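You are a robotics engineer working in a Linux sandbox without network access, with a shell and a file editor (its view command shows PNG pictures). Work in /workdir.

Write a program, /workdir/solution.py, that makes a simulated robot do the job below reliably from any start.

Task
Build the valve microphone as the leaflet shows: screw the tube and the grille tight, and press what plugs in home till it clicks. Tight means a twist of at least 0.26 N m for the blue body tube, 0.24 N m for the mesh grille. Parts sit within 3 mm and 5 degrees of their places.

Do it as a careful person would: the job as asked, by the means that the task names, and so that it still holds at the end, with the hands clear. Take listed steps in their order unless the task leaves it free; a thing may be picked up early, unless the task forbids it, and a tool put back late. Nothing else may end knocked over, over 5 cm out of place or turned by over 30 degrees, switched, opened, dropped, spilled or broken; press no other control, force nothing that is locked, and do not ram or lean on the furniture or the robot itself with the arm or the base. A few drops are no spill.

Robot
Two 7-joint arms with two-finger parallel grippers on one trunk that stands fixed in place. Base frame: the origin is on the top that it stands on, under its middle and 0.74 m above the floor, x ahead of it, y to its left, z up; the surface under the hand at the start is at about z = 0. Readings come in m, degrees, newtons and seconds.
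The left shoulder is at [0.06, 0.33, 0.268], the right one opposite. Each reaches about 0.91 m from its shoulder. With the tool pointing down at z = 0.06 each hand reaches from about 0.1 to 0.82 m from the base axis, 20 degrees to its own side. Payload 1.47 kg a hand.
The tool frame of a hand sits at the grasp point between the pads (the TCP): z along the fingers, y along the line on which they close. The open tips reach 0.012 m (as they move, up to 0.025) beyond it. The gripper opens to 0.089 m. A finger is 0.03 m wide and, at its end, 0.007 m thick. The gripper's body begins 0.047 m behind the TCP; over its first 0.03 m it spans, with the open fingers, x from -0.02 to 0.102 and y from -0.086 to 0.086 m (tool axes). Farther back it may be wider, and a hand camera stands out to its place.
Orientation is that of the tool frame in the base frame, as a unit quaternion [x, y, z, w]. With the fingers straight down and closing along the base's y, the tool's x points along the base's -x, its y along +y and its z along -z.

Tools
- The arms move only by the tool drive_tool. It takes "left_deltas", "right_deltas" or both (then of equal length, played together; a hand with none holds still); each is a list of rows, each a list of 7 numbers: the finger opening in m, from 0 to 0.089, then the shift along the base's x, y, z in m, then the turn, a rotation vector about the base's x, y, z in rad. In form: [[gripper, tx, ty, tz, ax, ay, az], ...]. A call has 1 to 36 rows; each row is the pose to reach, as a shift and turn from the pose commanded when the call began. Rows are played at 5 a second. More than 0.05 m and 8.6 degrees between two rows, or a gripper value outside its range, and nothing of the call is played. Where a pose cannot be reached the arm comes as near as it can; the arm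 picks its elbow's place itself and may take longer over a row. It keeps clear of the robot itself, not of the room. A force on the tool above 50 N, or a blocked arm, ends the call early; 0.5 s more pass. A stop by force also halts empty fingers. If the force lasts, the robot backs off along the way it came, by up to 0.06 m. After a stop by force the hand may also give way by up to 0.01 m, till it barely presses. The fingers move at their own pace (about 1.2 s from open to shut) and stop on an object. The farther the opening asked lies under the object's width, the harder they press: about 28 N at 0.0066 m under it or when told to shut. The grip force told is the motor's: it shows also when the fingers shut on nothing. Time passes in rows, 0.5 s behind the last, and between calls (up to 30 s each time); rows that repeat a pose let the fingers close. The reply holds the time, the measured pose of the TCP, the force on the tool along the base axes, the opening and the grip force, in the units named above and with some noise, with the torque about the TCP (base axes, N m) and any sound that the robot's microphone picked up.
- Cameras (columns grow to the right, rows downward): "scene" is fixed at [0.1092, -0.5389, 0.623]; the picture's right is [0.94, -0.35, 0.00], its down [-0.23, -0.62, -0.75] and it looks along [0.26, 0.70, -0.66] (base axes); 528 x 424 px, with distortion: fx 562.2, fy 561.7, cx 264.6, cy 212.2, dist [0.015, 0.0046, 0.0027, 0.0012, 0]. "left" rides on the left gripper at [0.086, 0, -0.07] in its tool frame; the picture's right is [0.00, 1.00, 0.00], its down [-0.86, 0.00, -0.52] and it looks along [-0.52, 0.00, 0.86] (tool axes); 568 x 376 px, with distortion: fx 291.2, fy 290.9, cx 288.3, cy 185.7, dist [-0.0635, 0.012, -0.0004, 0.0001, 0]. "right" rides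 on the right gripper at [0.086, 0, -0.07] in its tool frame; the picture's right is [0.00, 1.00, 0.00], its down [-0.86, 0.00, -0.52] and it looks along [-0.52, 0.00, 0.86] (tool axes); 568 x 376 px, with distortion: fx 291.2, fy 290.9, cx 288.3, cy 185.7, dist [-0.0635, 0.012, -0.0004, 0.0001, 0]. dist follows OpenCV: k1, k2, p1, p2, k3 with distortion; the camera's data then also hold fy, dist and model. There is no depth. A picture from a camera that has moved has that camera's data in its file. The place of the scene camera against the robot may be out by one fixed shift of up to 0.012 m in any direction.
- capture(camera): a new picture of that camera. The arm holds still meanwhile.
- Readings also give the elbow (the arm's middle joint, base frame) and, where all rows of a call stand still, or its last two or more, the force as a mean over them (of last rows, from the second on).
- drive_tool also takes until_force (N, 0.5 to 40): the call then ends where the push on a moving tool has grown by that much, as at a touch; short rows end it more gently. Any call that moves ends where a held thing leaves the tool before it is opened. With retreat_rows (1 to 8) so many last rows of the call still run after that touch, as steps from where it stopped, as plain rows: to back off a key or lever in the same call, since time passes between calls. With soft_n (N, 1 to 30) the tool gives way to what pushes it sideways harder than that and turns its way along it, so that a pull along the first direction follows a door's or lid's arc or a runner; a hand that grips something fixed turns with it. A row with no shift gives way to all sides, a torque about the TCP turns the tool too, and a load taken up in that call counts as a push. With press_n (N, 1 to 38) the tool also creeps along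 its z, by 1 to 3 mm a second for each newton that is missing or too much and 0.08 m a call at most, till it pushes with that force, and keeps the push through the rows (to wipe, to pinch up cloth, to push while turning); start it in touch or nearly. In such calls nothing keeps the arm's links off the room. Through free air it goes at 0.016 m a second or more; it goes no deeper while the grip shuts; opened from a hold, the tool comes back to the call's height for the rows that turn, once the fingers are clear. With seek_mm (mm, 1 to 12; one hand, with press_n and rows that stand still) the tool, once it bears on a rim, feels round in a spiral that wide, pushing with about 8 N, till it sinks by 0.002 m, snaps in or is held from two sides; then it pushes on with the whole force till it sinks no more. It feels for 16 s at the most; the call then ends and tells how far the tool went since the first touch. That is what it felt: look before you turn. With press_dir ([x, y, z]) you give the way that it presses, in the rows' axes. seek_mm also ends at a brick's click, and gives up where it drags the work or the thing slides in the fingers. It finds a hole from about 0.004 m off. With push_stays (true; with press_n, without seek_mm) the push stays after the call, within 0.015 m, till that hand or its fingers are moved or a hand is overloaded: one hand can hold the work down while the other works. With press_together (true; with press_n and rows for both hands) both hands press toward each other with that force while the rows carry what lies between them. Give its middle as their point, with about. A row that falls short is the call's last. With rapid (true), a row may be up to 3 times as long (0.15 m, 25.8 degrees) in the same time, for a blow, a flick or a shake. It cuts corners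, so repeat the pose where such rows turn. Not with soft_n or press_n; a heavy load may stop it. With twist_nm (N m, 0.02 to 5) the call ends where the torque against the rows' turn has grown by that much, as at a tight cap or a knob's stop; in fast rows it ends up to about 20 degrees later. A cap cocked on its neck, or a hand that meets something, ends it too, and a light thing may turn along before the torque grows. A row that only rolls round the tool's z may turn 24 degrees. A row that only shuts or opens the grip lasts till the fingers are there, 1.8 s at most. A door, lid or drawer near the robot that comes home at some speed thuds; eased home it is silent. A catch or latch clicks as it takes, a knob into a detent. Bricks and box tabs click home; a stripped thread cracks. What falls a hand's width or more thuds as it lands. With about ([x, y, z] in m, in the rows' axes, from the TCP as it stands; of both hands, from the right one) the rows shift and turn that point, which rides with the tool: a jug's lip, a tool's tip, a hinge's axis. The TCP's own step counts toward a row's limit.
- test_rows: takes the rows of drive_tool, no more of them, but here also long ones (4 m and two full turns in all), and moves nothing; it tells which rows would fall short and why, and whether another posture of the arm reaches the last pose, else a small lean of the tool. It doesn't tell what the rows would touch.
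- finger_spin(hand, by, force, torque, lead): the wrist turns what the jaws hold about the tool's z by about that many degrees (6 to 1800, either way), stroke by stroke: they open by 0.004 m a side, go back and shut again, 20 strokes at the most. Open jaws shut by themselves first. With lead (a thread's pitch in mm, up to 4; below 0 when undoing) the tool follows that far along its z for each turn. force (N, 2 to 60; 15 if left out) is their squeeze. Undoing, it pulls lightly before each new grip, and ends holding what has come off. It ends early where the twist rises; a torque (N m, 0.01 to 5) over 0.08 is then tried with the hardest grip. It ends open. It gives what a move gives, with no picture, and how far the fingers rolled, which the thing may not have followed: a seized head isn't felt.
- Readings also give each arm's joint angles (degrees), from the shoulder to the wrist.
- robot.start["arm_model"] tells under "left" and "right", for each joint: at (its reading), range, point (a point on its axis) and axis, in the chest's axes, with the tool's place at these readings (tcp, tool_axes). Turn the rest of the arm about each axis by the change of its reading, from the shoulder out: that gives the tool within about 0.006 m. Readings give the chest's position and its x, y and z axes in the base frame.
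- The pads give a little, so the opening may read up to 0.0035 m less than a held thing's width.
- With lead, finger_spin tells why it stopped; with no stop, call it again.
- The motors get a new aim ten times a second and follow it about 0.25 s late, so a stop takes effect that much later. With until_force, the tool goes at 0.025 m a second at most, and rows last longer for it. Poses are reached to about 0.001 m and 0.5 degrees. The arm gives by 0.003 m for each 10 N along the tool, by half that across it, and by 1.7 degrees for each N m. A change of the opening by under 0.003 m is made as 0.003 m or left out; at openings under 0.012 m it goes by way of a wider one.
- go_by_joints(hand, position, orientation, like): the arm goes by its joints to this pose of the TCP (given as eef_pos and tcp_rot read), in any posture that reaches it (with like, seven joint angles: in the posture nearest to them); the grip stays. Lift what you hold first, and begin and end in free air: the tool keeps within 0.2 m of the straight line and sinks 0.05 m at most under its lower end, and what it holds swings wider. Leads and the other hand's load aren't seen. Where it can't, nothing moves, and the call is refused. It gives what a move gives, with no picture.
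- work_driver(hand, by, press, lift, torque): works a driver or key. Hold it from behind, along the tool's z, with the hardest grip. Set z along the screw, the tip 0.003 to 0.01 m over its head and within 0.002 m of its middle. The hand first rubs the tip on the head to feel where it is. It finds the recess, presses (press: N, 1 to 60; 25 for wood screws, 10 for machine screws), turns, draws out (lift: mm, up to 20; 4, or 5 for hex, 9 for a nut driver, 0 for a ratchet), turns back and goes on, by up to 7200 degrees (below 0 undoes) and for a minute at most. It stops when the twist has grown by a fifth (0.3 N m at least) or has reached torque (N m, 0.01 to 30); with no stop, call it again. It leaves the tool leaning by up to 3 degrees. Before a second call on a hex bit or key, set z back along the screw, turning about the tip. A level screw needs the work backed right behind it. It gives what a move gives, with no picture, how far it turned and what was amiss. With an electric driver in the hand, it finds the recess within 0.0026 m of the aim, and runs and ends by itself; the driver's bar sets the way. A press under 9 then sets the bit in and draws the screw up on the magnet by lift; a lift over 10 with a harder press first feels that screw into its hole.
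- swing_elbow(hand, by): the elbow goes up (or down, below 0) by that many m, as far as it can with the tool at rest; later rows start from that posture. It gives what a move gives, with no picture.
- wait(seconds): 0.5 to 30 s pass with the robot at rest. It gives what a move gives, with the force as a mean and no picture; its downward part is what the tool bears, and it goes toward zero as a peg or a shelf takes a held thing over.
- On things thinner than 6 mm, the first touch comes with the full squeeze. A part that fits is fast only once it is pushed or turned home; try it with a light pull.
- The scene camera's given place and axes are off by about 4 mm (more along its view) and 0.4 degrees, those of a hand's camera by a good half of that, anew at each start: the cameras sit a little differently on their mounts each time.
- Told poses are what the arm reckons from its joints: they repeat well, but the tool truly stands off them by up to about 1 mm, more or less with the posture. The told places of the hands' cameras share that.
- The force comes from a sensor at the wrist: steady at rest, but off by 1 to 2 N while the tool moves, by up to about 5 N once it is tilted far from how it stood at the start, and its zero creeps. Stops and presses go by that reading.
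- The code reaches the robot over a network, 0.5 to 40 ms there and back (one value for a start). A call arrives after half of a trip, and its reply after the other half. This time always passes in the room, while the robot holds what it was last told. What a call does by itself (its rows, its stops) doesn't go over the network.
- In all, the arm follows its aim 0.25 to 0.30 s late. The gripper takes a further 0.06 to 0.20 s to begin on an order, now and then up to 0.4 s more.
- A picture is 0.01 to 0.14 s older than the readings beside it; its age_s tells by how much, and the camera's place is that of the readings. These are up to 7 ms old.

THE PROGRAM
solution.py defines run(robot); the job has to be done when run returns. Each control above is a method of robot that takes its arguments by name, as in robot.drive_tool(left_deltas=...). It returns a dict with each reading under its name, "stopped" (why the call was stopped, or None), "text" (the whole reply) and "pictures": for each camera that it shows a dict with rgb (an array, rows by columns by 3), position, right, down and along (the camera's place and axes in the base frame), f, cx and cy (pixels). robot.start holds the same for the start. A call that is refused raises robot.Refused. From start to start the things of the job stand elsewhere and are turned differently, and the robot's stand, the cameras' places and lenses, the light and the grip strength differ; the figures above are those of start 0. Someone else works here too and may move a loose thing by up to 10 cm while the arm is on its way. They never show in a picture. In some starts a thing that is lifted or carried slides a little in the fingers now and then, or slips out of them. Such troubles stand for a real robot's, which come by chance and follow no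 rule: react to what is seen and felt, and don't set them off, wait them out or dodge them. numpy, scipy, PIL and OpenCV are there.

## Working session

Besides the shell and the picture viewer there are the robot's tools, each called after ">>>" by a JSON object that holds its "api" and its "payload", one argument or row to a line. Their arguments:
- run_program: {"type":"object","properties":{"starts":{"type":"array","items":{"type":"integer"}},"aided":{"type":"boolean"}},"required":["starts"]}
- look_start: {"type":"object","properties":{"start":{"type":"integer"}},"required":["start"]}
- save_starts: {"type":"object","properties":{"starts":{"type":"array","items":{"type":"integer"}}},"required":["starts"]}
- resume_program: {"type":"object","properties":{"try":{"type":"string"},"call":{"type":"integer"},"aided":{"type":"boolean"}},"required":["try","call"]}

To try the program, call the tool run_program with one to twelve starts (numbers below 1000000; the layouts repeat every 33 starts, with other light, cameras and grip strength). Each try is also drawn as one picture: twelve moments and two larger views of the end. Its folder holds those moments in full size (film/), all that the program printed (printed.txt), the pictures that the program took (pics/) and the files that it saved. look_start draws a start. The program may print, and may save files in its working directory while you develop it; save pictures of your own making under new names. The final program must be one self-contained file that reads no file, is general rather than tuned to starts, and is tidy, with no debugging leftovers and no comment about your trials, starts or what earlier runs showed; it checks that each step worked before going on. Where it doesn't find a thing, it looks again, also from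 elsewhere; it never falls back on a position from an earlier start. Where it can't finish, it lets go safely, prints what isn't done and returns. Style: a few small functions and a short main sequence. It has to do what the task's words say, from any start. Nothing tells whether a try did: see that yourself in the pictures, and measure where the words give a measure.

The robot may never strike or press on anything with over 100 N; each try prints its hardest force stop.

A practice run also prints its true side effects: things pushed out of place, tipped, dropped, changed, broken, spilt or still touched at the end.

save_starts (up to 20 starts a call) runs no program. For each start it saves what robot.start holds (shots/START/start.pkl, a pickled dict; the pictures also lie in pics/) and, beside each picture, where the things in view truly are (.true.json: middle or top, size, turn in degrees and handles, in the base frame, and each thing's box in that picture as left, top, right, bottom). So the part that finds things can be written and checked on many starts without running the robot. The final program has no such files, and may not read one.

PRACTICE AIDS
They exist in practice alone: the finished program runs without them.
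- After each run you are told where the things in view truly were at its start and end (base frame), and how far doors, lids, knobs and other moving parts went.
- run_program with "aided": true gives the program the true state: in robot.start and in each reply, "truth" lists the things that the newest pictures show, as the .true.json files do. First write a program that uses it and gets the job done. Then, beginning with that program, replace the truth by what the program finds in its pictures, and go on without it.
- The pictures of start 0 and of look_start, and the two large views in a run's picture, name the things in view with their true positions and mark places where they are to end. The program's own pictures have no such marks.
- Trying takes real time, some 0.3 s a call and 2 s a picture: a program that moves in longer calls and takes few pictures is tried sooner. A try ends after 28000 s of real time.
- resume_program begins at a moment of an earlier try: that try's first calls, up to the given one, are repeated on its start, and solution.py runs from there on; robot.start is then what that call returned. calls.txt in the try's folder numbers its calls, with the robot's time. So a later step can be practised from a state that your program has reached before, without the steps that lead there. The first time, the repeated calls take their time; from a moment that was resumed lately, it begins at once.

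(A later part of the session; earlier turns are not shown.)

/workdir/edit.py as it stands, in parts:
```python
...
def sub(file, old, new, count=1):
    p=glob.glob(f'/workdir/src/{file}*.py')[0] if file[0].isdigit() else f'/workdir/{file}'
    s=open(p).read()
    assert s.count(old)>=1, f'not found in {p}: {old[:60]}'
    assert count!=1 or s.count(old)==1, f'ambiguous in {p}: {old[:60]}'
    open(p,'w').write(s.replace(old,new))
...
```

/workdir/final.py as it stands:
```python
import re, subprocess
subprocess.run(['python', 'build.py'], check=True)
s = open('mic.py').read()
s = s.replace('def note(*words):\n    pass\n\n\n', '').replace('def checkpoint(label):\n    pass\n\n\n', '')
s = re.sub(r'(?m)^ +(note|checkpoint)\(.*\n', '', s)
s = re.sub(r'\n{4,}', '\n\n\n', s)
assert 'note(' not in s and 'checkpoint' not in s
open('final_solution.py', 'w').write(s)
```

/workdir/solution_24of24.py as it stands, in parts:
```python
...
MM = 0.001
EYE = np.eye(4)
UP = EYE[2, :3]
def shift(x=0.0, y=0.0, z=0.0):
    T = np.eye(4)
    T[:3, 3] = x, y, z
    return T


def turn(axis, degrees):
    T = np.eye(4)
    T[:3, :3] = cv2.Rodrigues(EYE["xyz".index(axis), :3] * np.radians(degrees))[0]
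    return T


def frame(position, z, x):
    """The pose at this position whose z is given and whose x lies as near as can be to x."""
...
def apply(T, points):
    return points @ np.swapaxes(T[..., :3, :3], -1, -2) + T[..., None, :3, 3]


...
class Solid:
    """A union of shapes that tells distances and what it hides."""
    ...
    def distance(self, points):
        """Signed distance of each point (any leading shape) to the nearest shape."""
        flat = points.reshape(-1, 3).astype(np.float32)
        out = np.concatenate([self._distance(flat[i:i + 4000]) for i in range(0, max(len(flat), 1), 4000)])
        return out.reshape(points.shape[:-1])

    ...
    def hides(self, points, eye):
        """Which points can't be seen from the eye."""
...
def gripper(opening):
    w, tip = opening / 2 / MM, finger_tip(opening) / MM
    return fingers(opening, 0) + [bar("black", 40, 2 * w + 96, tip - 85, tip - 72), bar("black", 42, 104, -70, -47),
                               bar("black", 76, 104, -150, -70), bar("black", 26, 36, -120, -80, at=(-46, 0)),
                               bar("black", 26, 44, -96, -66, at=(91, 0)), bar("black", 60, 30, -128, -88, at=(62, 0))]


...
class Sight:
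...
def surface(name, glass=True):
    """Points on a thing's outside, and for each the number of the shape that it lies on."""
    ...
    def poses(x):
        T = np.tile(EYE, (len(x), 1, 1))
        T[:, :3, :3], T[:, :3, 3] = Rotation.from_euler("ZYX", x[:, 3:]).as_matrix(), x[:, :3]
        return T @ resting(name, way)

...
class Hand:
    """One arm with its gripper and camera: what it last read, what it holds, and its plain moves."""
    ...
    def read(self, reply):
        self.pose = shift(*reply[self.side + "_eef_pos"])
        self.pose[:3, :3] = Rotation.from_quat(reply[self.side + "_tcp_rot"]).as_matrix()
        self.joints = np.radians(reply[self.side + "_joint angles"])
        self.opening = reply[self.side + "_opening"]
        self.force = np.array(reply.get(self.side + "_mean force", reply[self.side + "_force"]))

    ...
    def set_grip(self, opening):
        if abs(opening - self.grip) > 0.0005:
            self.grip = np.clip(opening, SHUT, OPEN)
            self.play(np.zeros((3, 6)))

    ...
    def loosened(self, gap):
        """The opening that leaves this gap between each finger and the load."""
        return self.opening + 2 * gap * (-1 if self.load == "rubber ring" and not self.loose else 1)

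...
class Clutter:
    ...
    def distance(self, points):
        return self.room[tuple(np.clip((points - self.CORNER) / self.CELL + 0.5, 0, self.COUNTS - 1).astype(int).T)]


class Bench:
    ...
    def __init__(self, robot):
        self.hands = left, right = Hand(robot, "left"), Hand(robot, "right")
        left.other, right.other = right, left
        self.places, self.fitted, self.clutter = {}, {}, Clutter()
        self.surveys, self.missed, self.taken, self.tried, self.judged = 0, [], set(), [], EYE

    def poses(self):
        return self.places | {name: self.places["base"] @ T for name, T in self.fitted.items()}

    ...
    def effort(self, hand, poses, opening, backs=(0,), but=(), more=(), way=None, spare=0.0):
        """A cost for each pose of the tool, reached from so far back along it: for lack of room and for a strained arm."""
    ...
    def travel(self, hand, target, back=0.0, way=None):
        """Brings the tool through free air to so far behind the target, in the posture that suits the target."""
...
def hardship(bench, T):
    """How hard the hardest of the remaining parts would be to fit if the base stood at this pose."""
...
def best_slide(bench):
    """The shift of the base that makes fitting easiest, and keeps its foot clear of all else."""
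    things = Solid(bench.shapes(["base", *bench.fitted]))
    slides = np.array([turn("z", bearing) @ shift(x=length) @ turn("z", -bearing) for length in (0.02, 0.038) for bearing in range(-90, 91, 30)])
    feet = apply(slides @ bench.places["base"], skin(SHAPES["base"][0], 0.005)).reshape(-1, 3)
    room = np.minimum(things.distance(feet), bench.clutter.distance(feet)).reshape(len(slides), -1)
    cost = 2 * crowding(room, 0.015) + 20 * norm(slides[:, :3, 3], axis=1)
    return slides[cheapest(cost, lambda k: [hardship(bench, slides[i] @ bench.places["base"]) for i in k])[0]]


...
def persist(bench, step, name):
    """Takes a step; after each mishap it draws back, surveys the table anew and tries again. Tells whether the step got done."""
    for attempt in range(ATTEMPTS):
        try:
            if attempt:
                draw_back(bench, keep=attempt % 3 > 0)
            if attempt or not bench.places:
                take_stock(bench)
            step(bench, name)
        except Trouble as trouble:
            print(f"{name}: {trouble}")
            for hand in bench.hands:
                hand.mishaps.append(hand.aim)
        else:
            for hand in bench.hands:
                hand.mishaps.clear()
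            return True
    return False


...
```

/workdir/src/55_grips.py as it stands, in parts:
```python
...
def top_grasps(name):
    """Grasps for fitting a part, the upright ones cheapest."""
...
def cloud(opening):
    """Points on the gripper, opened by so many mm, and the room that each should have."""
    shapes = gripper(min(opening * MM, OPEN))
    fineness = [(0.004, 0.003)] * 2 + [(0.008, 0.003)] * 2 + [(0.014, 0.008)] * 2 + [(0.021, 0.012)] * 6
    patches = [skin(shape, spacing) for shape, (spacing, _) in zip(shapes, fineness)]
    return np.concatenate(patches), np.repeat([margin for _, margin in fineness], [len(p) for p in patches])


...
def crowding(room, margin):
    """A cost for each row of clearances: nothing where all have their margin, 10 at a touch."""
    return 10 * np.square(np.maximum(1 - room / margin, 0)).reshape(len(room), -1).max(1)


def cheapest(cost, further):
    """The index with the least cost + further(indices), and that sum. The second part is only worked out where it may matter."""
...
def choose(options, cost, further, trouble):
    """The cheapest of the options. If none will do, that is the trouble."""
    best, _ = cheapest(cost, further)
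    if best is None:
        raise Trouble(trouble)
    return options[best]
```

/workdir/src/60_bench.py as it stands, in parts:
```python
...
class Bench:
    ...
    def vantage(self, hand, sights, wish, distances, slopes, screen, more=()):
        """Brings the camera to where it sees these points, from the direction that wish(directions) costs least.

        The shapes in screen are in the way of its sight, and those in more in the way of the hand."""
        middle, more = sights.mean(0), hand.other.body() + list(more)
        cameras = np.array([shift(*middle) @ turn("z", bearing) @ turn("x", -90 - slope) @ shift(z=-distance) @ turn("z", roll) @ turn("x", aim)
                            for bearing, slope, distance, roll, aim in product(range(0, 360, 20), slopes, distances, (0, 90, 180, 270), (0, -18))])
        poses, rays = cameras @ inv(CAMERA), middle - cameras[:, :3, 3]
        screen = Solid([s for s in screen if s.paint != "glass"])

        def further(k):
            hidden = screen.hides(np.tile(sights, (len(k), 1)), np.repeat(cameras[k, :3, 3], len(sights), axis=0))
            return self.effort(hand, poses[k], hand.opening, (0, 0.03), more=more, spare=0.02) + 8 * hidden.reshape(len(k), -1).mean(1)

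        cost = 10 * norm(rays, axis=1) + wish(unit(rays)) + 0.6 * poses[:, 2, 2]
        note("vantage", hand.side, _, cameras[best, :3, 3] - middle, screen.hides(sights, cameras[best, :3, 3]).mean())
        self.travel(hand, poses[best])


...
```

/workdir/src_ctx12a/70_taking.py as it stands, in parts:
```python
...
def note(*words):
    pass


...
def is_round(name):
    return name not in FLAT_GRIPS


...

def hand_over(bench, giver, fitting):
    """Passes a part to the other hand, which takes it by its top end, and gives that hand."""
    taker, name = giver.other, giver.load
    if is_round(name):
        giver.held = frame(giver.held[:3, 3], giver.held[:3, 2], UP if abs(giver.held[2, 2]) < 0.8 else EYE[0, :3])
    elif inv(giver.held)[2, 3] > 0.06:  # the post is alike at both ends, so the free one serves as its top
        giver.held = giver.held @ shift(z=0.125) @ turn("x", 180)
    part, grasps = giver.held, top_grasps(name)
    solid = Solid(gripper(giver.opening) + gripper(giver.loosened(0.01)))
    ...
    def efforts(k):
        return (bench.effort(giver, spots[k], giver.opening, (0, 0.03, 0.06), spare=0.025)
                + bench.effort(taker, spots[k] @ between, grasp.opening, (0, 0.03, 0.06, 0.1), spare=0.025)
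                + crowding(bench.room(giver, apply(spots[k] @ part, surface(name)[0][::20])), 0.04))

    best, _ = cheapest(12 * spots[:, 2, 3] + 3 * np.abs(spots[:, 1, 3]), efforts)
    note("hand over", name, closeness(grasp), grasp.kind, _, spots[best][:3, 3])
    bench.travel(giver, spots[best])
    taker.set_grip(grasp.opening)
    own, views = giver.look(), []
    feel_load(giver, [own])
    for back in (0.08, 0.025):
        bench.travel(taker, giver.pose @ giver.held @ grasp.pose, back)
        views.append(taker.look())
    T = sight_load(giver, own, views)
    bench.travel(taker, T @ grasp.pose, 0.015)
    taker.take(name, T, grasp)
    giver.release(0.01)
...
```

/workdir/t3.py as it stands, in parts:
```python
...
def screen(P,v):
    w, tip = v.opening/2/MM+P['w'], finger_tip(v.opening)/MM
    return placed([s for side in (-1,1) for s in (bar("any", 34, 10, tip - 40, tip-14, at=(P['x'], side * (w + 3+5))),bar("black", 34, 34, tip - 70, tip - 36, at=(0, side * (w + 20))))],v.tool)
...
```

```bash
cd /workdir; export OMP_NUM_THREADS=1; python - <<'EOF'
from edit import sub
s = open('src/55_grips.py').read().rstrip('\n') + '\n'
open('src/55_grips.py', 'w').write(s)
sub('60', '''        note("vantage", hand.side, _, cameras[best, :3, 3] - middle, screen.hides(sights, cameras[best, :3, 3]).mean())
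        self.travel(hand, poses[best])
''', '''        self.travel(hand, choose(poses, cost, further, f"the {hand.side} camera finds no place to look from"))
''')
s = open('src/70_taking.py').read()
a, b = s.index('def hand_over'), s.index('    taker.set_grip(grasp.opening)\n    own, views')
new = '''def receiving_grasp(giver, fitting):
    """The grasp with which the other hand best gets at the held part, past the fingers that hold it."""
    grasps = top_grasps(giver.load)
    solid = Solid(gripper(giver.opening) + gripper(giver.loosened(0.01)))

    def closeness(grasp):
        points, margin = cloud(round(grasp.opening / MM))
        room = solid.distance(apply(giver.held @ grasp.pose, points))
        return crowding(room[None] + 0.001, margin)[0] + 1 - (giver.held @ grasp.pose)[2, 0]

    return choose(grasps, np.array([g.cost + fitting[g.kind] - 1 for g in grasps]), lambda k: [closeness(grasps[i]) for i in k],
                  f"the other hand doesn't get at the {giver.load}")


def meeting_place(bench, giver, grasp):
    """The pose in which to hold a part out, low over the table, so that the other hand can make this grasp."""
    between = giver.held @ grasp.pose
    pair = frame(between[:3, 3], UP - between[:3, 2], UP + between[:3, 2] + 0.01 * between[:3, 0])
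    spots = np.array([shift(x, y, z) @ turn("z", bearing) @ frame([0, 0, 0], [0, -giver.sign, 0], -UP) @ turn("z", lean) @ inv(pair)
                      for x, y, z, bearing, lean in product((0.26, 0.32, 0.38), np.arange(-0.16, 0.25, 0.08), (0.09, 0.13, 0.17, 0.22),
                                                            (-30, 0, 30), (0, -30, 30))])

    def efforts(k):
        return (bench.effort(giver, spots[k], giver.opening, (0, 0.03, 0.06), spare=0.025)
                + bench.effort(giver.other, spots[k] @ between, grasp.opening, (0, 0.03, 0.06, 0.1), spare=0.025)
                + crowding(bench.room(giver, apply(spots[k] @ giver.held, surface(giver.load)[0][::20])), 0.04))

    return choose(spots, 12 * spots[:, 2, 3] + 3 * np.abs(spots[:, 1, 3]), efforts, "the hands find no place to meet")


def hand_over(bench, giver, fitting):
    """Passes a part to the other hand, which takes it by its top end, and gives that hand."""
    taker, name = giver.other, giver.load
    if is_round(name):
        giver.held = frame(giver.held[:3, 3], giver.held[:3, 2], UP if abs(giver.held[2, 2]) < 0.8 else EYE[0, :3])
    elif inv(giver.held)[2, 3] > 0.06:  # the post is alike at both ends, so the free one serves as its top
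        giver.held = giver.held @ shift(z=0.125) @ turn("x", 180)
    grasp = receiving_grasp(giver, fitting)
    bench.travel(giver, meeting_place(bench, giver, grasp))
'''
open('src/70_taking.py', 'w').write(s[:a] + new + s[b:])
sub('80', '''    return slides[cheapest(cost, lambda k: [hardship(bench, slides[i] @ bench.places["base"]) for i in k])[0]]''',
 '''    return choose(slides, cost, lambda k: [hardship(bench, slides[i] @ bench.places["base"]) for i in k], "the base is hemmed in")''')
sub('90', 'except Trouble as trouble:', 'except (Trouble, bench.robot.Refused) as trouble:')
sub('60', '''        self.hands = left, right = Hand(robot, "left"), Hand(robot, "right")
''', '''        self.robot = robot
        self.hands = left, right = Hand(robot, "left"), Hand(robot, "right")
''')
EOF
python final.py; python lint.py final_solution.py; diff solution_24of24.py final_solution.py
```

```text
unused def run
triple blanks 0 max line 147 lines 2055
1c1,6
< """Builds the valve microphone of the leaflet."""
---
> """Builds the valve microphone of the leaflet.
> 
> The hand cameras find the parts by fitting models of them to the pictures. Each part is taken, passed to the other hand if
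> it lay on its side, held true over its place under both cameras, and felt in. Plugs are pressed till they click, and threads
> are turned till they are tight. After a mishap the table is surveyed anew and the step is taken again.
> """
242,243c247,249
<     "grille": [rod("steel", 54.2, 0, 13.5, 46.9), rod("void", 46.9, 13, 13.5, rims=()), rod("mesh", 53, 13.5, 46, rims=()), rod("mesh", 53, 46, 55, top=50, rims=()),
<                rod("mesh", 50, 55, 62, top=38.6, rims=()), rod("mesh", 38.6, 62, 66, top=14, rims=())],
---
>     "grille": [rod("steel", 54.2, 0, 13.5, 46.9), rod("void", 46.9, 13, 13.5, rims=()), rod("mesh", 53, 13.5, 46, rims=()),
>                rod("mesh", 53, 46, 55, top=50, rims=()), rod("mesh", 50, 55, 62, top=38.6, rims=()),
>                rod("mesh", 38.6, 62, 66, top=14, rims=())],
1161a1168,1175
> def choose(options, cost, further, trouble):
>     """The cheapest of the options. If none will do, that is the trouble."""
>     best, _ = cheapest(cost, further)
>     if best is None:
>         raise Trouble(trouble)
>     return options[best]
> 
> 
1201a1216
>         self.robot = robot
1395,1398c1410,1411
<         best, _ = cheapest(10 * norm(rays, axis=1) + wish(unit(rays)) + 0.6 * poses[:, 2, 2], further)
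<         if best is None:
<             raise Trouble(f"the {hand.side} camera finds no place to look from")
<         self.travel(hand, poses[best])
---
>         cost = 10 * norm(rays, axis=1) + wish(unit(rays)) + 0.6 * poses[:, 2, 2]
>         self.travel(hand, choose(poses, cost, further, f"the {hand.side} camera finds no place to look from"))
1651,1658c1664,1666
< def hand_over(bench, giver, fitting):
<     """Passes a part to the other hand, which takes it by its top end, and gives that hand."""
<     taker, name = giver.other, giver.load
<     if is_round(name):
<         giver.held = frame(giver.held[:3, 3], giver.held[:3, 2], UP if abs(giver.held[2, 2]) < 0.8 else EYE[0, :3])
<     elif inv(giver.held)[2, 3] > 0.06:  # the post is alike at both ends, so the free one serves as its top
<         giver.held = giver.held @ shift(z=0.125) @ turn("x", 180)
<     part, grasps = giver.held, top_grasps(name)
---
> def receiving_grasp(giver, fitting):
>     """The grasp with which the other hand best gets at the held part, past the fingers that hold it."""
>     grasps = top_grasps(giver.load)
1663,1664c1671,1675
<         room = solid.distance(apply(part @ grasp.pose, points))
<         return crowding(room[None] + 0.001, margin)[0] + 1 - (part @ grasp.pose)[2, 0]
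---
>         room = solid.distance(apply(giver.held @ grasp.pose, points))
>         return crowding(room[None] + 0.001, margin)[0] + 1 - (giver.held @ grasp.pose)[2, 0]
> 
>     return choose(grasps, np.array([g.cost + fitting[g.kind] - 1 for g in grasps]), lambda k: [closeness(grasps[i]) for i in k],
>                   f"the other hand doesn't get at the {giver.load}")
1666,1667c1677,1680
<     grasp = grasps[cheapest(np.array([g.cost + fitting[g.kind] - 1 for g in grasps]), lambda k: [closeness(grasps[i]) for i in k])[0]]
<     between = part @ grasp.pose
---
> 
> def meeting_place(bench, giver, grasp):
>     """The pose in which to hold a part out, low over the table, so that the other hand can make this grasp."""
>     between = giver.held @ grasp.pose
1675,1676c1688,1692
<                 + bench.effort(taker, spots[k] @ between, grasp.opening, (0, 0.03, 0.06, 0.1), spare=0.025)
<                 + crowding(bench.room(giver, apply(spots[k] @ part, surface(name)[0][::20])), 0.04))
---
>                 + bench.effort(giver.other, spots[k] @ between, grasp.opening, (0, 0.03, 0.06, 0.1), spare=0.025)
>                 + crowding(bench.room(giver, apply(spots[k] @ giver.held, surface(giver.load)[0][::20])), 0.04))
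> 
>     return choose(spots, 12 * spots[:, 2, 3] + 3 * np.abs(spots[:, 1, 3]), efforts, "the hands find no place to meet")
> 
1678,1679c1694,1702
<     best, _ = cheapest(12 * spots[:, 2, 3] + 3 * np.abs(spots[:, 1, 3]), efforts)
<     bench.travel(giver, spots[best])
---
> def hand_over(bench, giver, fitting):
>     """Passes a part to the other hand, which takes it by its top end, and gives that hand."""
>     taker, name = giver.other, giver.load
>     if is_round(name):
>         giver.held = frame(giver.held[:3, 3], giver.held[:3, 2], UP if abs(giver.held[2, 2]) < 0.8 else EYE[0, :3])
>     elif inv(giver.held)[2, 3] > 0.06:  # the post is alike at both ends, so the free one serves as its top
>         giver.held = giver.held @ shift(z=0.125) @ turn("x", 180)
>     grasp = receiving_grasp(giver, fitting)
>     bench.travel(giver, meeting_place(bench, giver, grasp))
1933c1956
<     return slides[cheapest(cost, lambda k: [hardship(bench, slides[i] @ bench.places["base"]) for i in k])[0]]
---
>     return choose(slides, cost, lambda k: [hardship(bench, slides[i] @ bench.places["base"]) for i in k], "the base is hemmed in")
2014c2037
<         except Trouble as trouble:
---
>         except (Trouble, bench.robot.Refused) as trouble:
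```

```bash
cd /workdir; cat runs/044_start212/pics/018_right.json | tr -d ' \n' | head -c 700; echo; cat > inner.py <<'EOF'
import sys, glob, re, json, cv2, numpy as np
run = sys.argv[1]
places = dict((a.split(':')[0], [float(x) for x in a.split(':')[1].split(',')]) for a in sys.argv[2:])
tiles = []
for start, xy in places.items():
    d = f'runs/{run}_start{start}'
    calls = [l.split() for l in open(d + '/calls.txt')]
    kinds = [c[3] for c in calls if c[3] in ('capture', 'finger_spin')]
    spins = [kinds[:i].count('capture') for i, k in enumerate(kinds) if k == 'finger_spin']
    pics = sorted((int(re.findall(r'(\d+)_', f.split('/')[-1])[0]), f) for f in glob.glob(d + '/pics/*.json'))
    pics = [f for n, f in pics if n > 0]
    for spin, z in ((spins[0], 0.115), (spins[-1], 0.175)):
        good = []
        for f in pics[:spin]:
            c = json.load(open(f))
            ray = np.array([*xy, z]) - c['position']
            p = np.array([c['right'], c['down'], c['along']]) @ ray
            if np.linalg.norm(ray) < 0.36 and p[2] > 0.9 * np.linalg.norm(ray) and -ray[2] < 0.83 * np.linalg.norm(ray):
                good.append((f, c, p))
        f, c, p = good[-2]
        u, v = c['cx'] + c['f'] * p[0] / p[2], c['cy'] + c['f'] * p[1] / p[2]
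        s = 300 / (c['f'] * 0.15 / p[2])
        M = cv2.getRotationMatrix2D((u, v), -np.degrees(np.arctan2(-c['right'][2], -c['down'][2])), s)
        M[:, 2] += [110 - u, 150 - v]
        im = cv2.warpAffine(cv2.imread(f.replace('.json', '.png')), M, (220, 300), flags=cv2.INTER_CUBIC)
        tiles.append(cv2.putText(im, start, (3, 18), 0, .6, (0, 255, 255), 2))
while len(tiles) % 6: tiles.append(0 * tiles[0])
cv2.imwrite('v/a.png', np.vstack([np.hstack(tiles[i:i + 6]) for i in range(0, len(tiles), 6)]))
EOF
python inner.py 044 212:0.25,-0.035 213:0.239,-0.036 214:0.364,-0.037 215:0.29,-0.052 216:0.358,-0.158 217:0.276,0.218 218:0.244,0.22 219:0.274,-0.136 220:0.254,-0.054 221:0.237,-0.111 228:0.232,0.199 230:0.208,0.174
```

```text
{"position":[0.31,-0.4801,0.3602],"right":[-0.0014,1.0,0.0034],"down":[1.0,0.0014,0.0022],"along":[0.0022,0.0034,-1.0],"f":291.2,"cx":288.3,"cy":185.7,"fy":290.9,"dist":[-0.0635,0.012,-0.0004,0.0001,0],"model":"radial","age_s":0.074}
```

View /workdir/v/a.png

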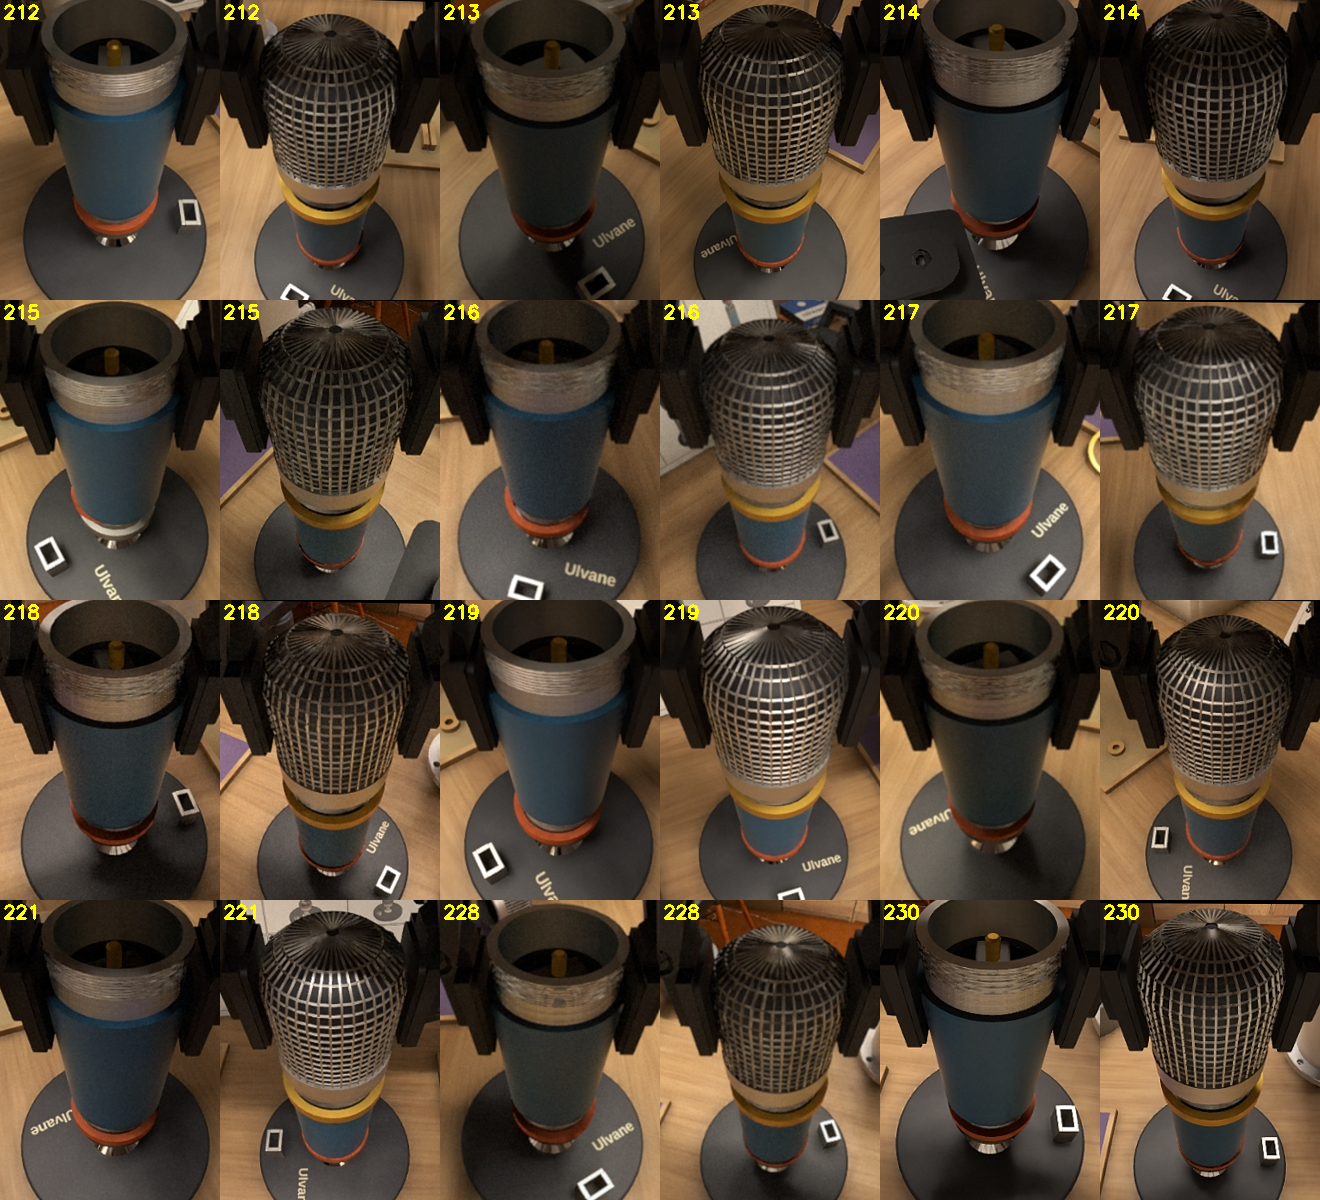

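```bash
cd /workdir; python - <<'EOF'
s = open('inner.py').read()
s = s.replace("for f in pics[:spin]:", "for f in pics[spin - 4:spin - 3]:").replace("if np.linalg.norm(ray) < 0.36 and p[2] > 0.9 * np.linalg.norm(ray) and -ray[2] < 0.83 * np.linalg.norm(ray):", "if True:").replace("good[-2]", "good[-1]").replace("0.15 / p[2]", "0.13 / p[2]")
open('inner.py', 'w').write(s)
EOF
python inner.py 044 212:0.25,-0.035 213:0.239,-0.036 214:0.364,-0.037 215:0.29,-0.052 216:0.358,-0.158 217:0.276,0.218 218:0.244,0.22 219:0.274,-0.136 220:0.254,-0.054 221:0.237,-0.111 228:0.232,0.199 230:0.208,0.174
```

```text
(no output)
```

View /workdir/v/a.png

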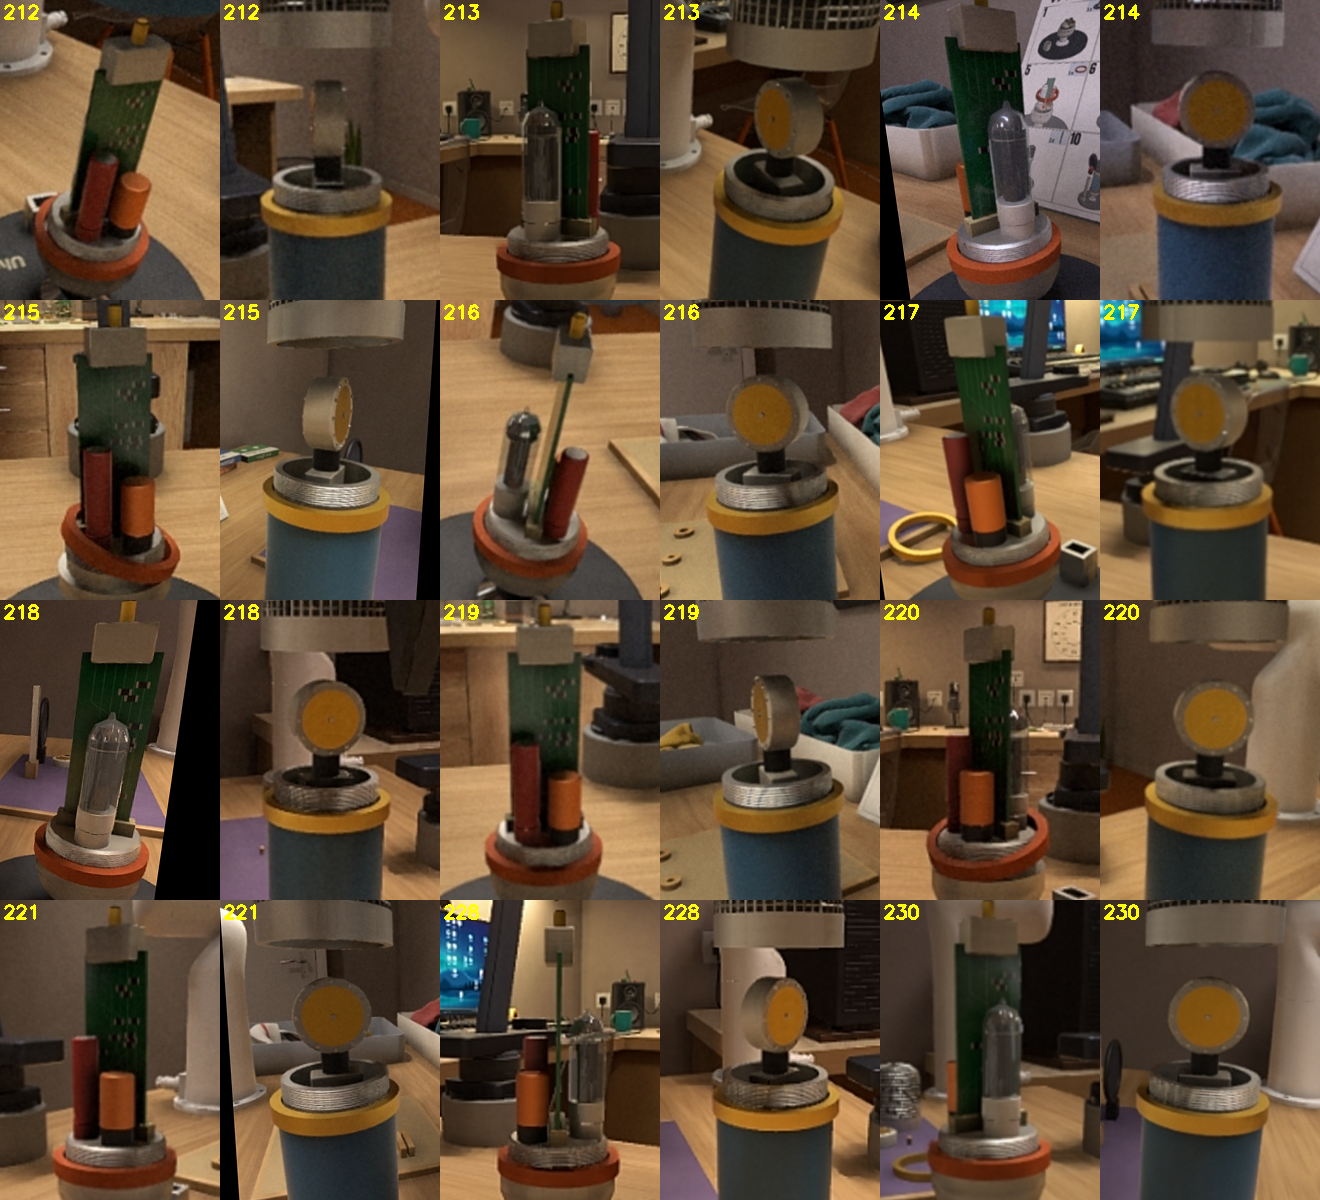

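```bash
cd /workdir; export OMP_NUM_THREADS=1; cp final_solution.py solution.py; python -c "import solution"; md5sum solution.py; cp -r src src_ctx12b
```

```text
1da4fde5b7efa3b0288905fb0abf7ca2  solution.py
```

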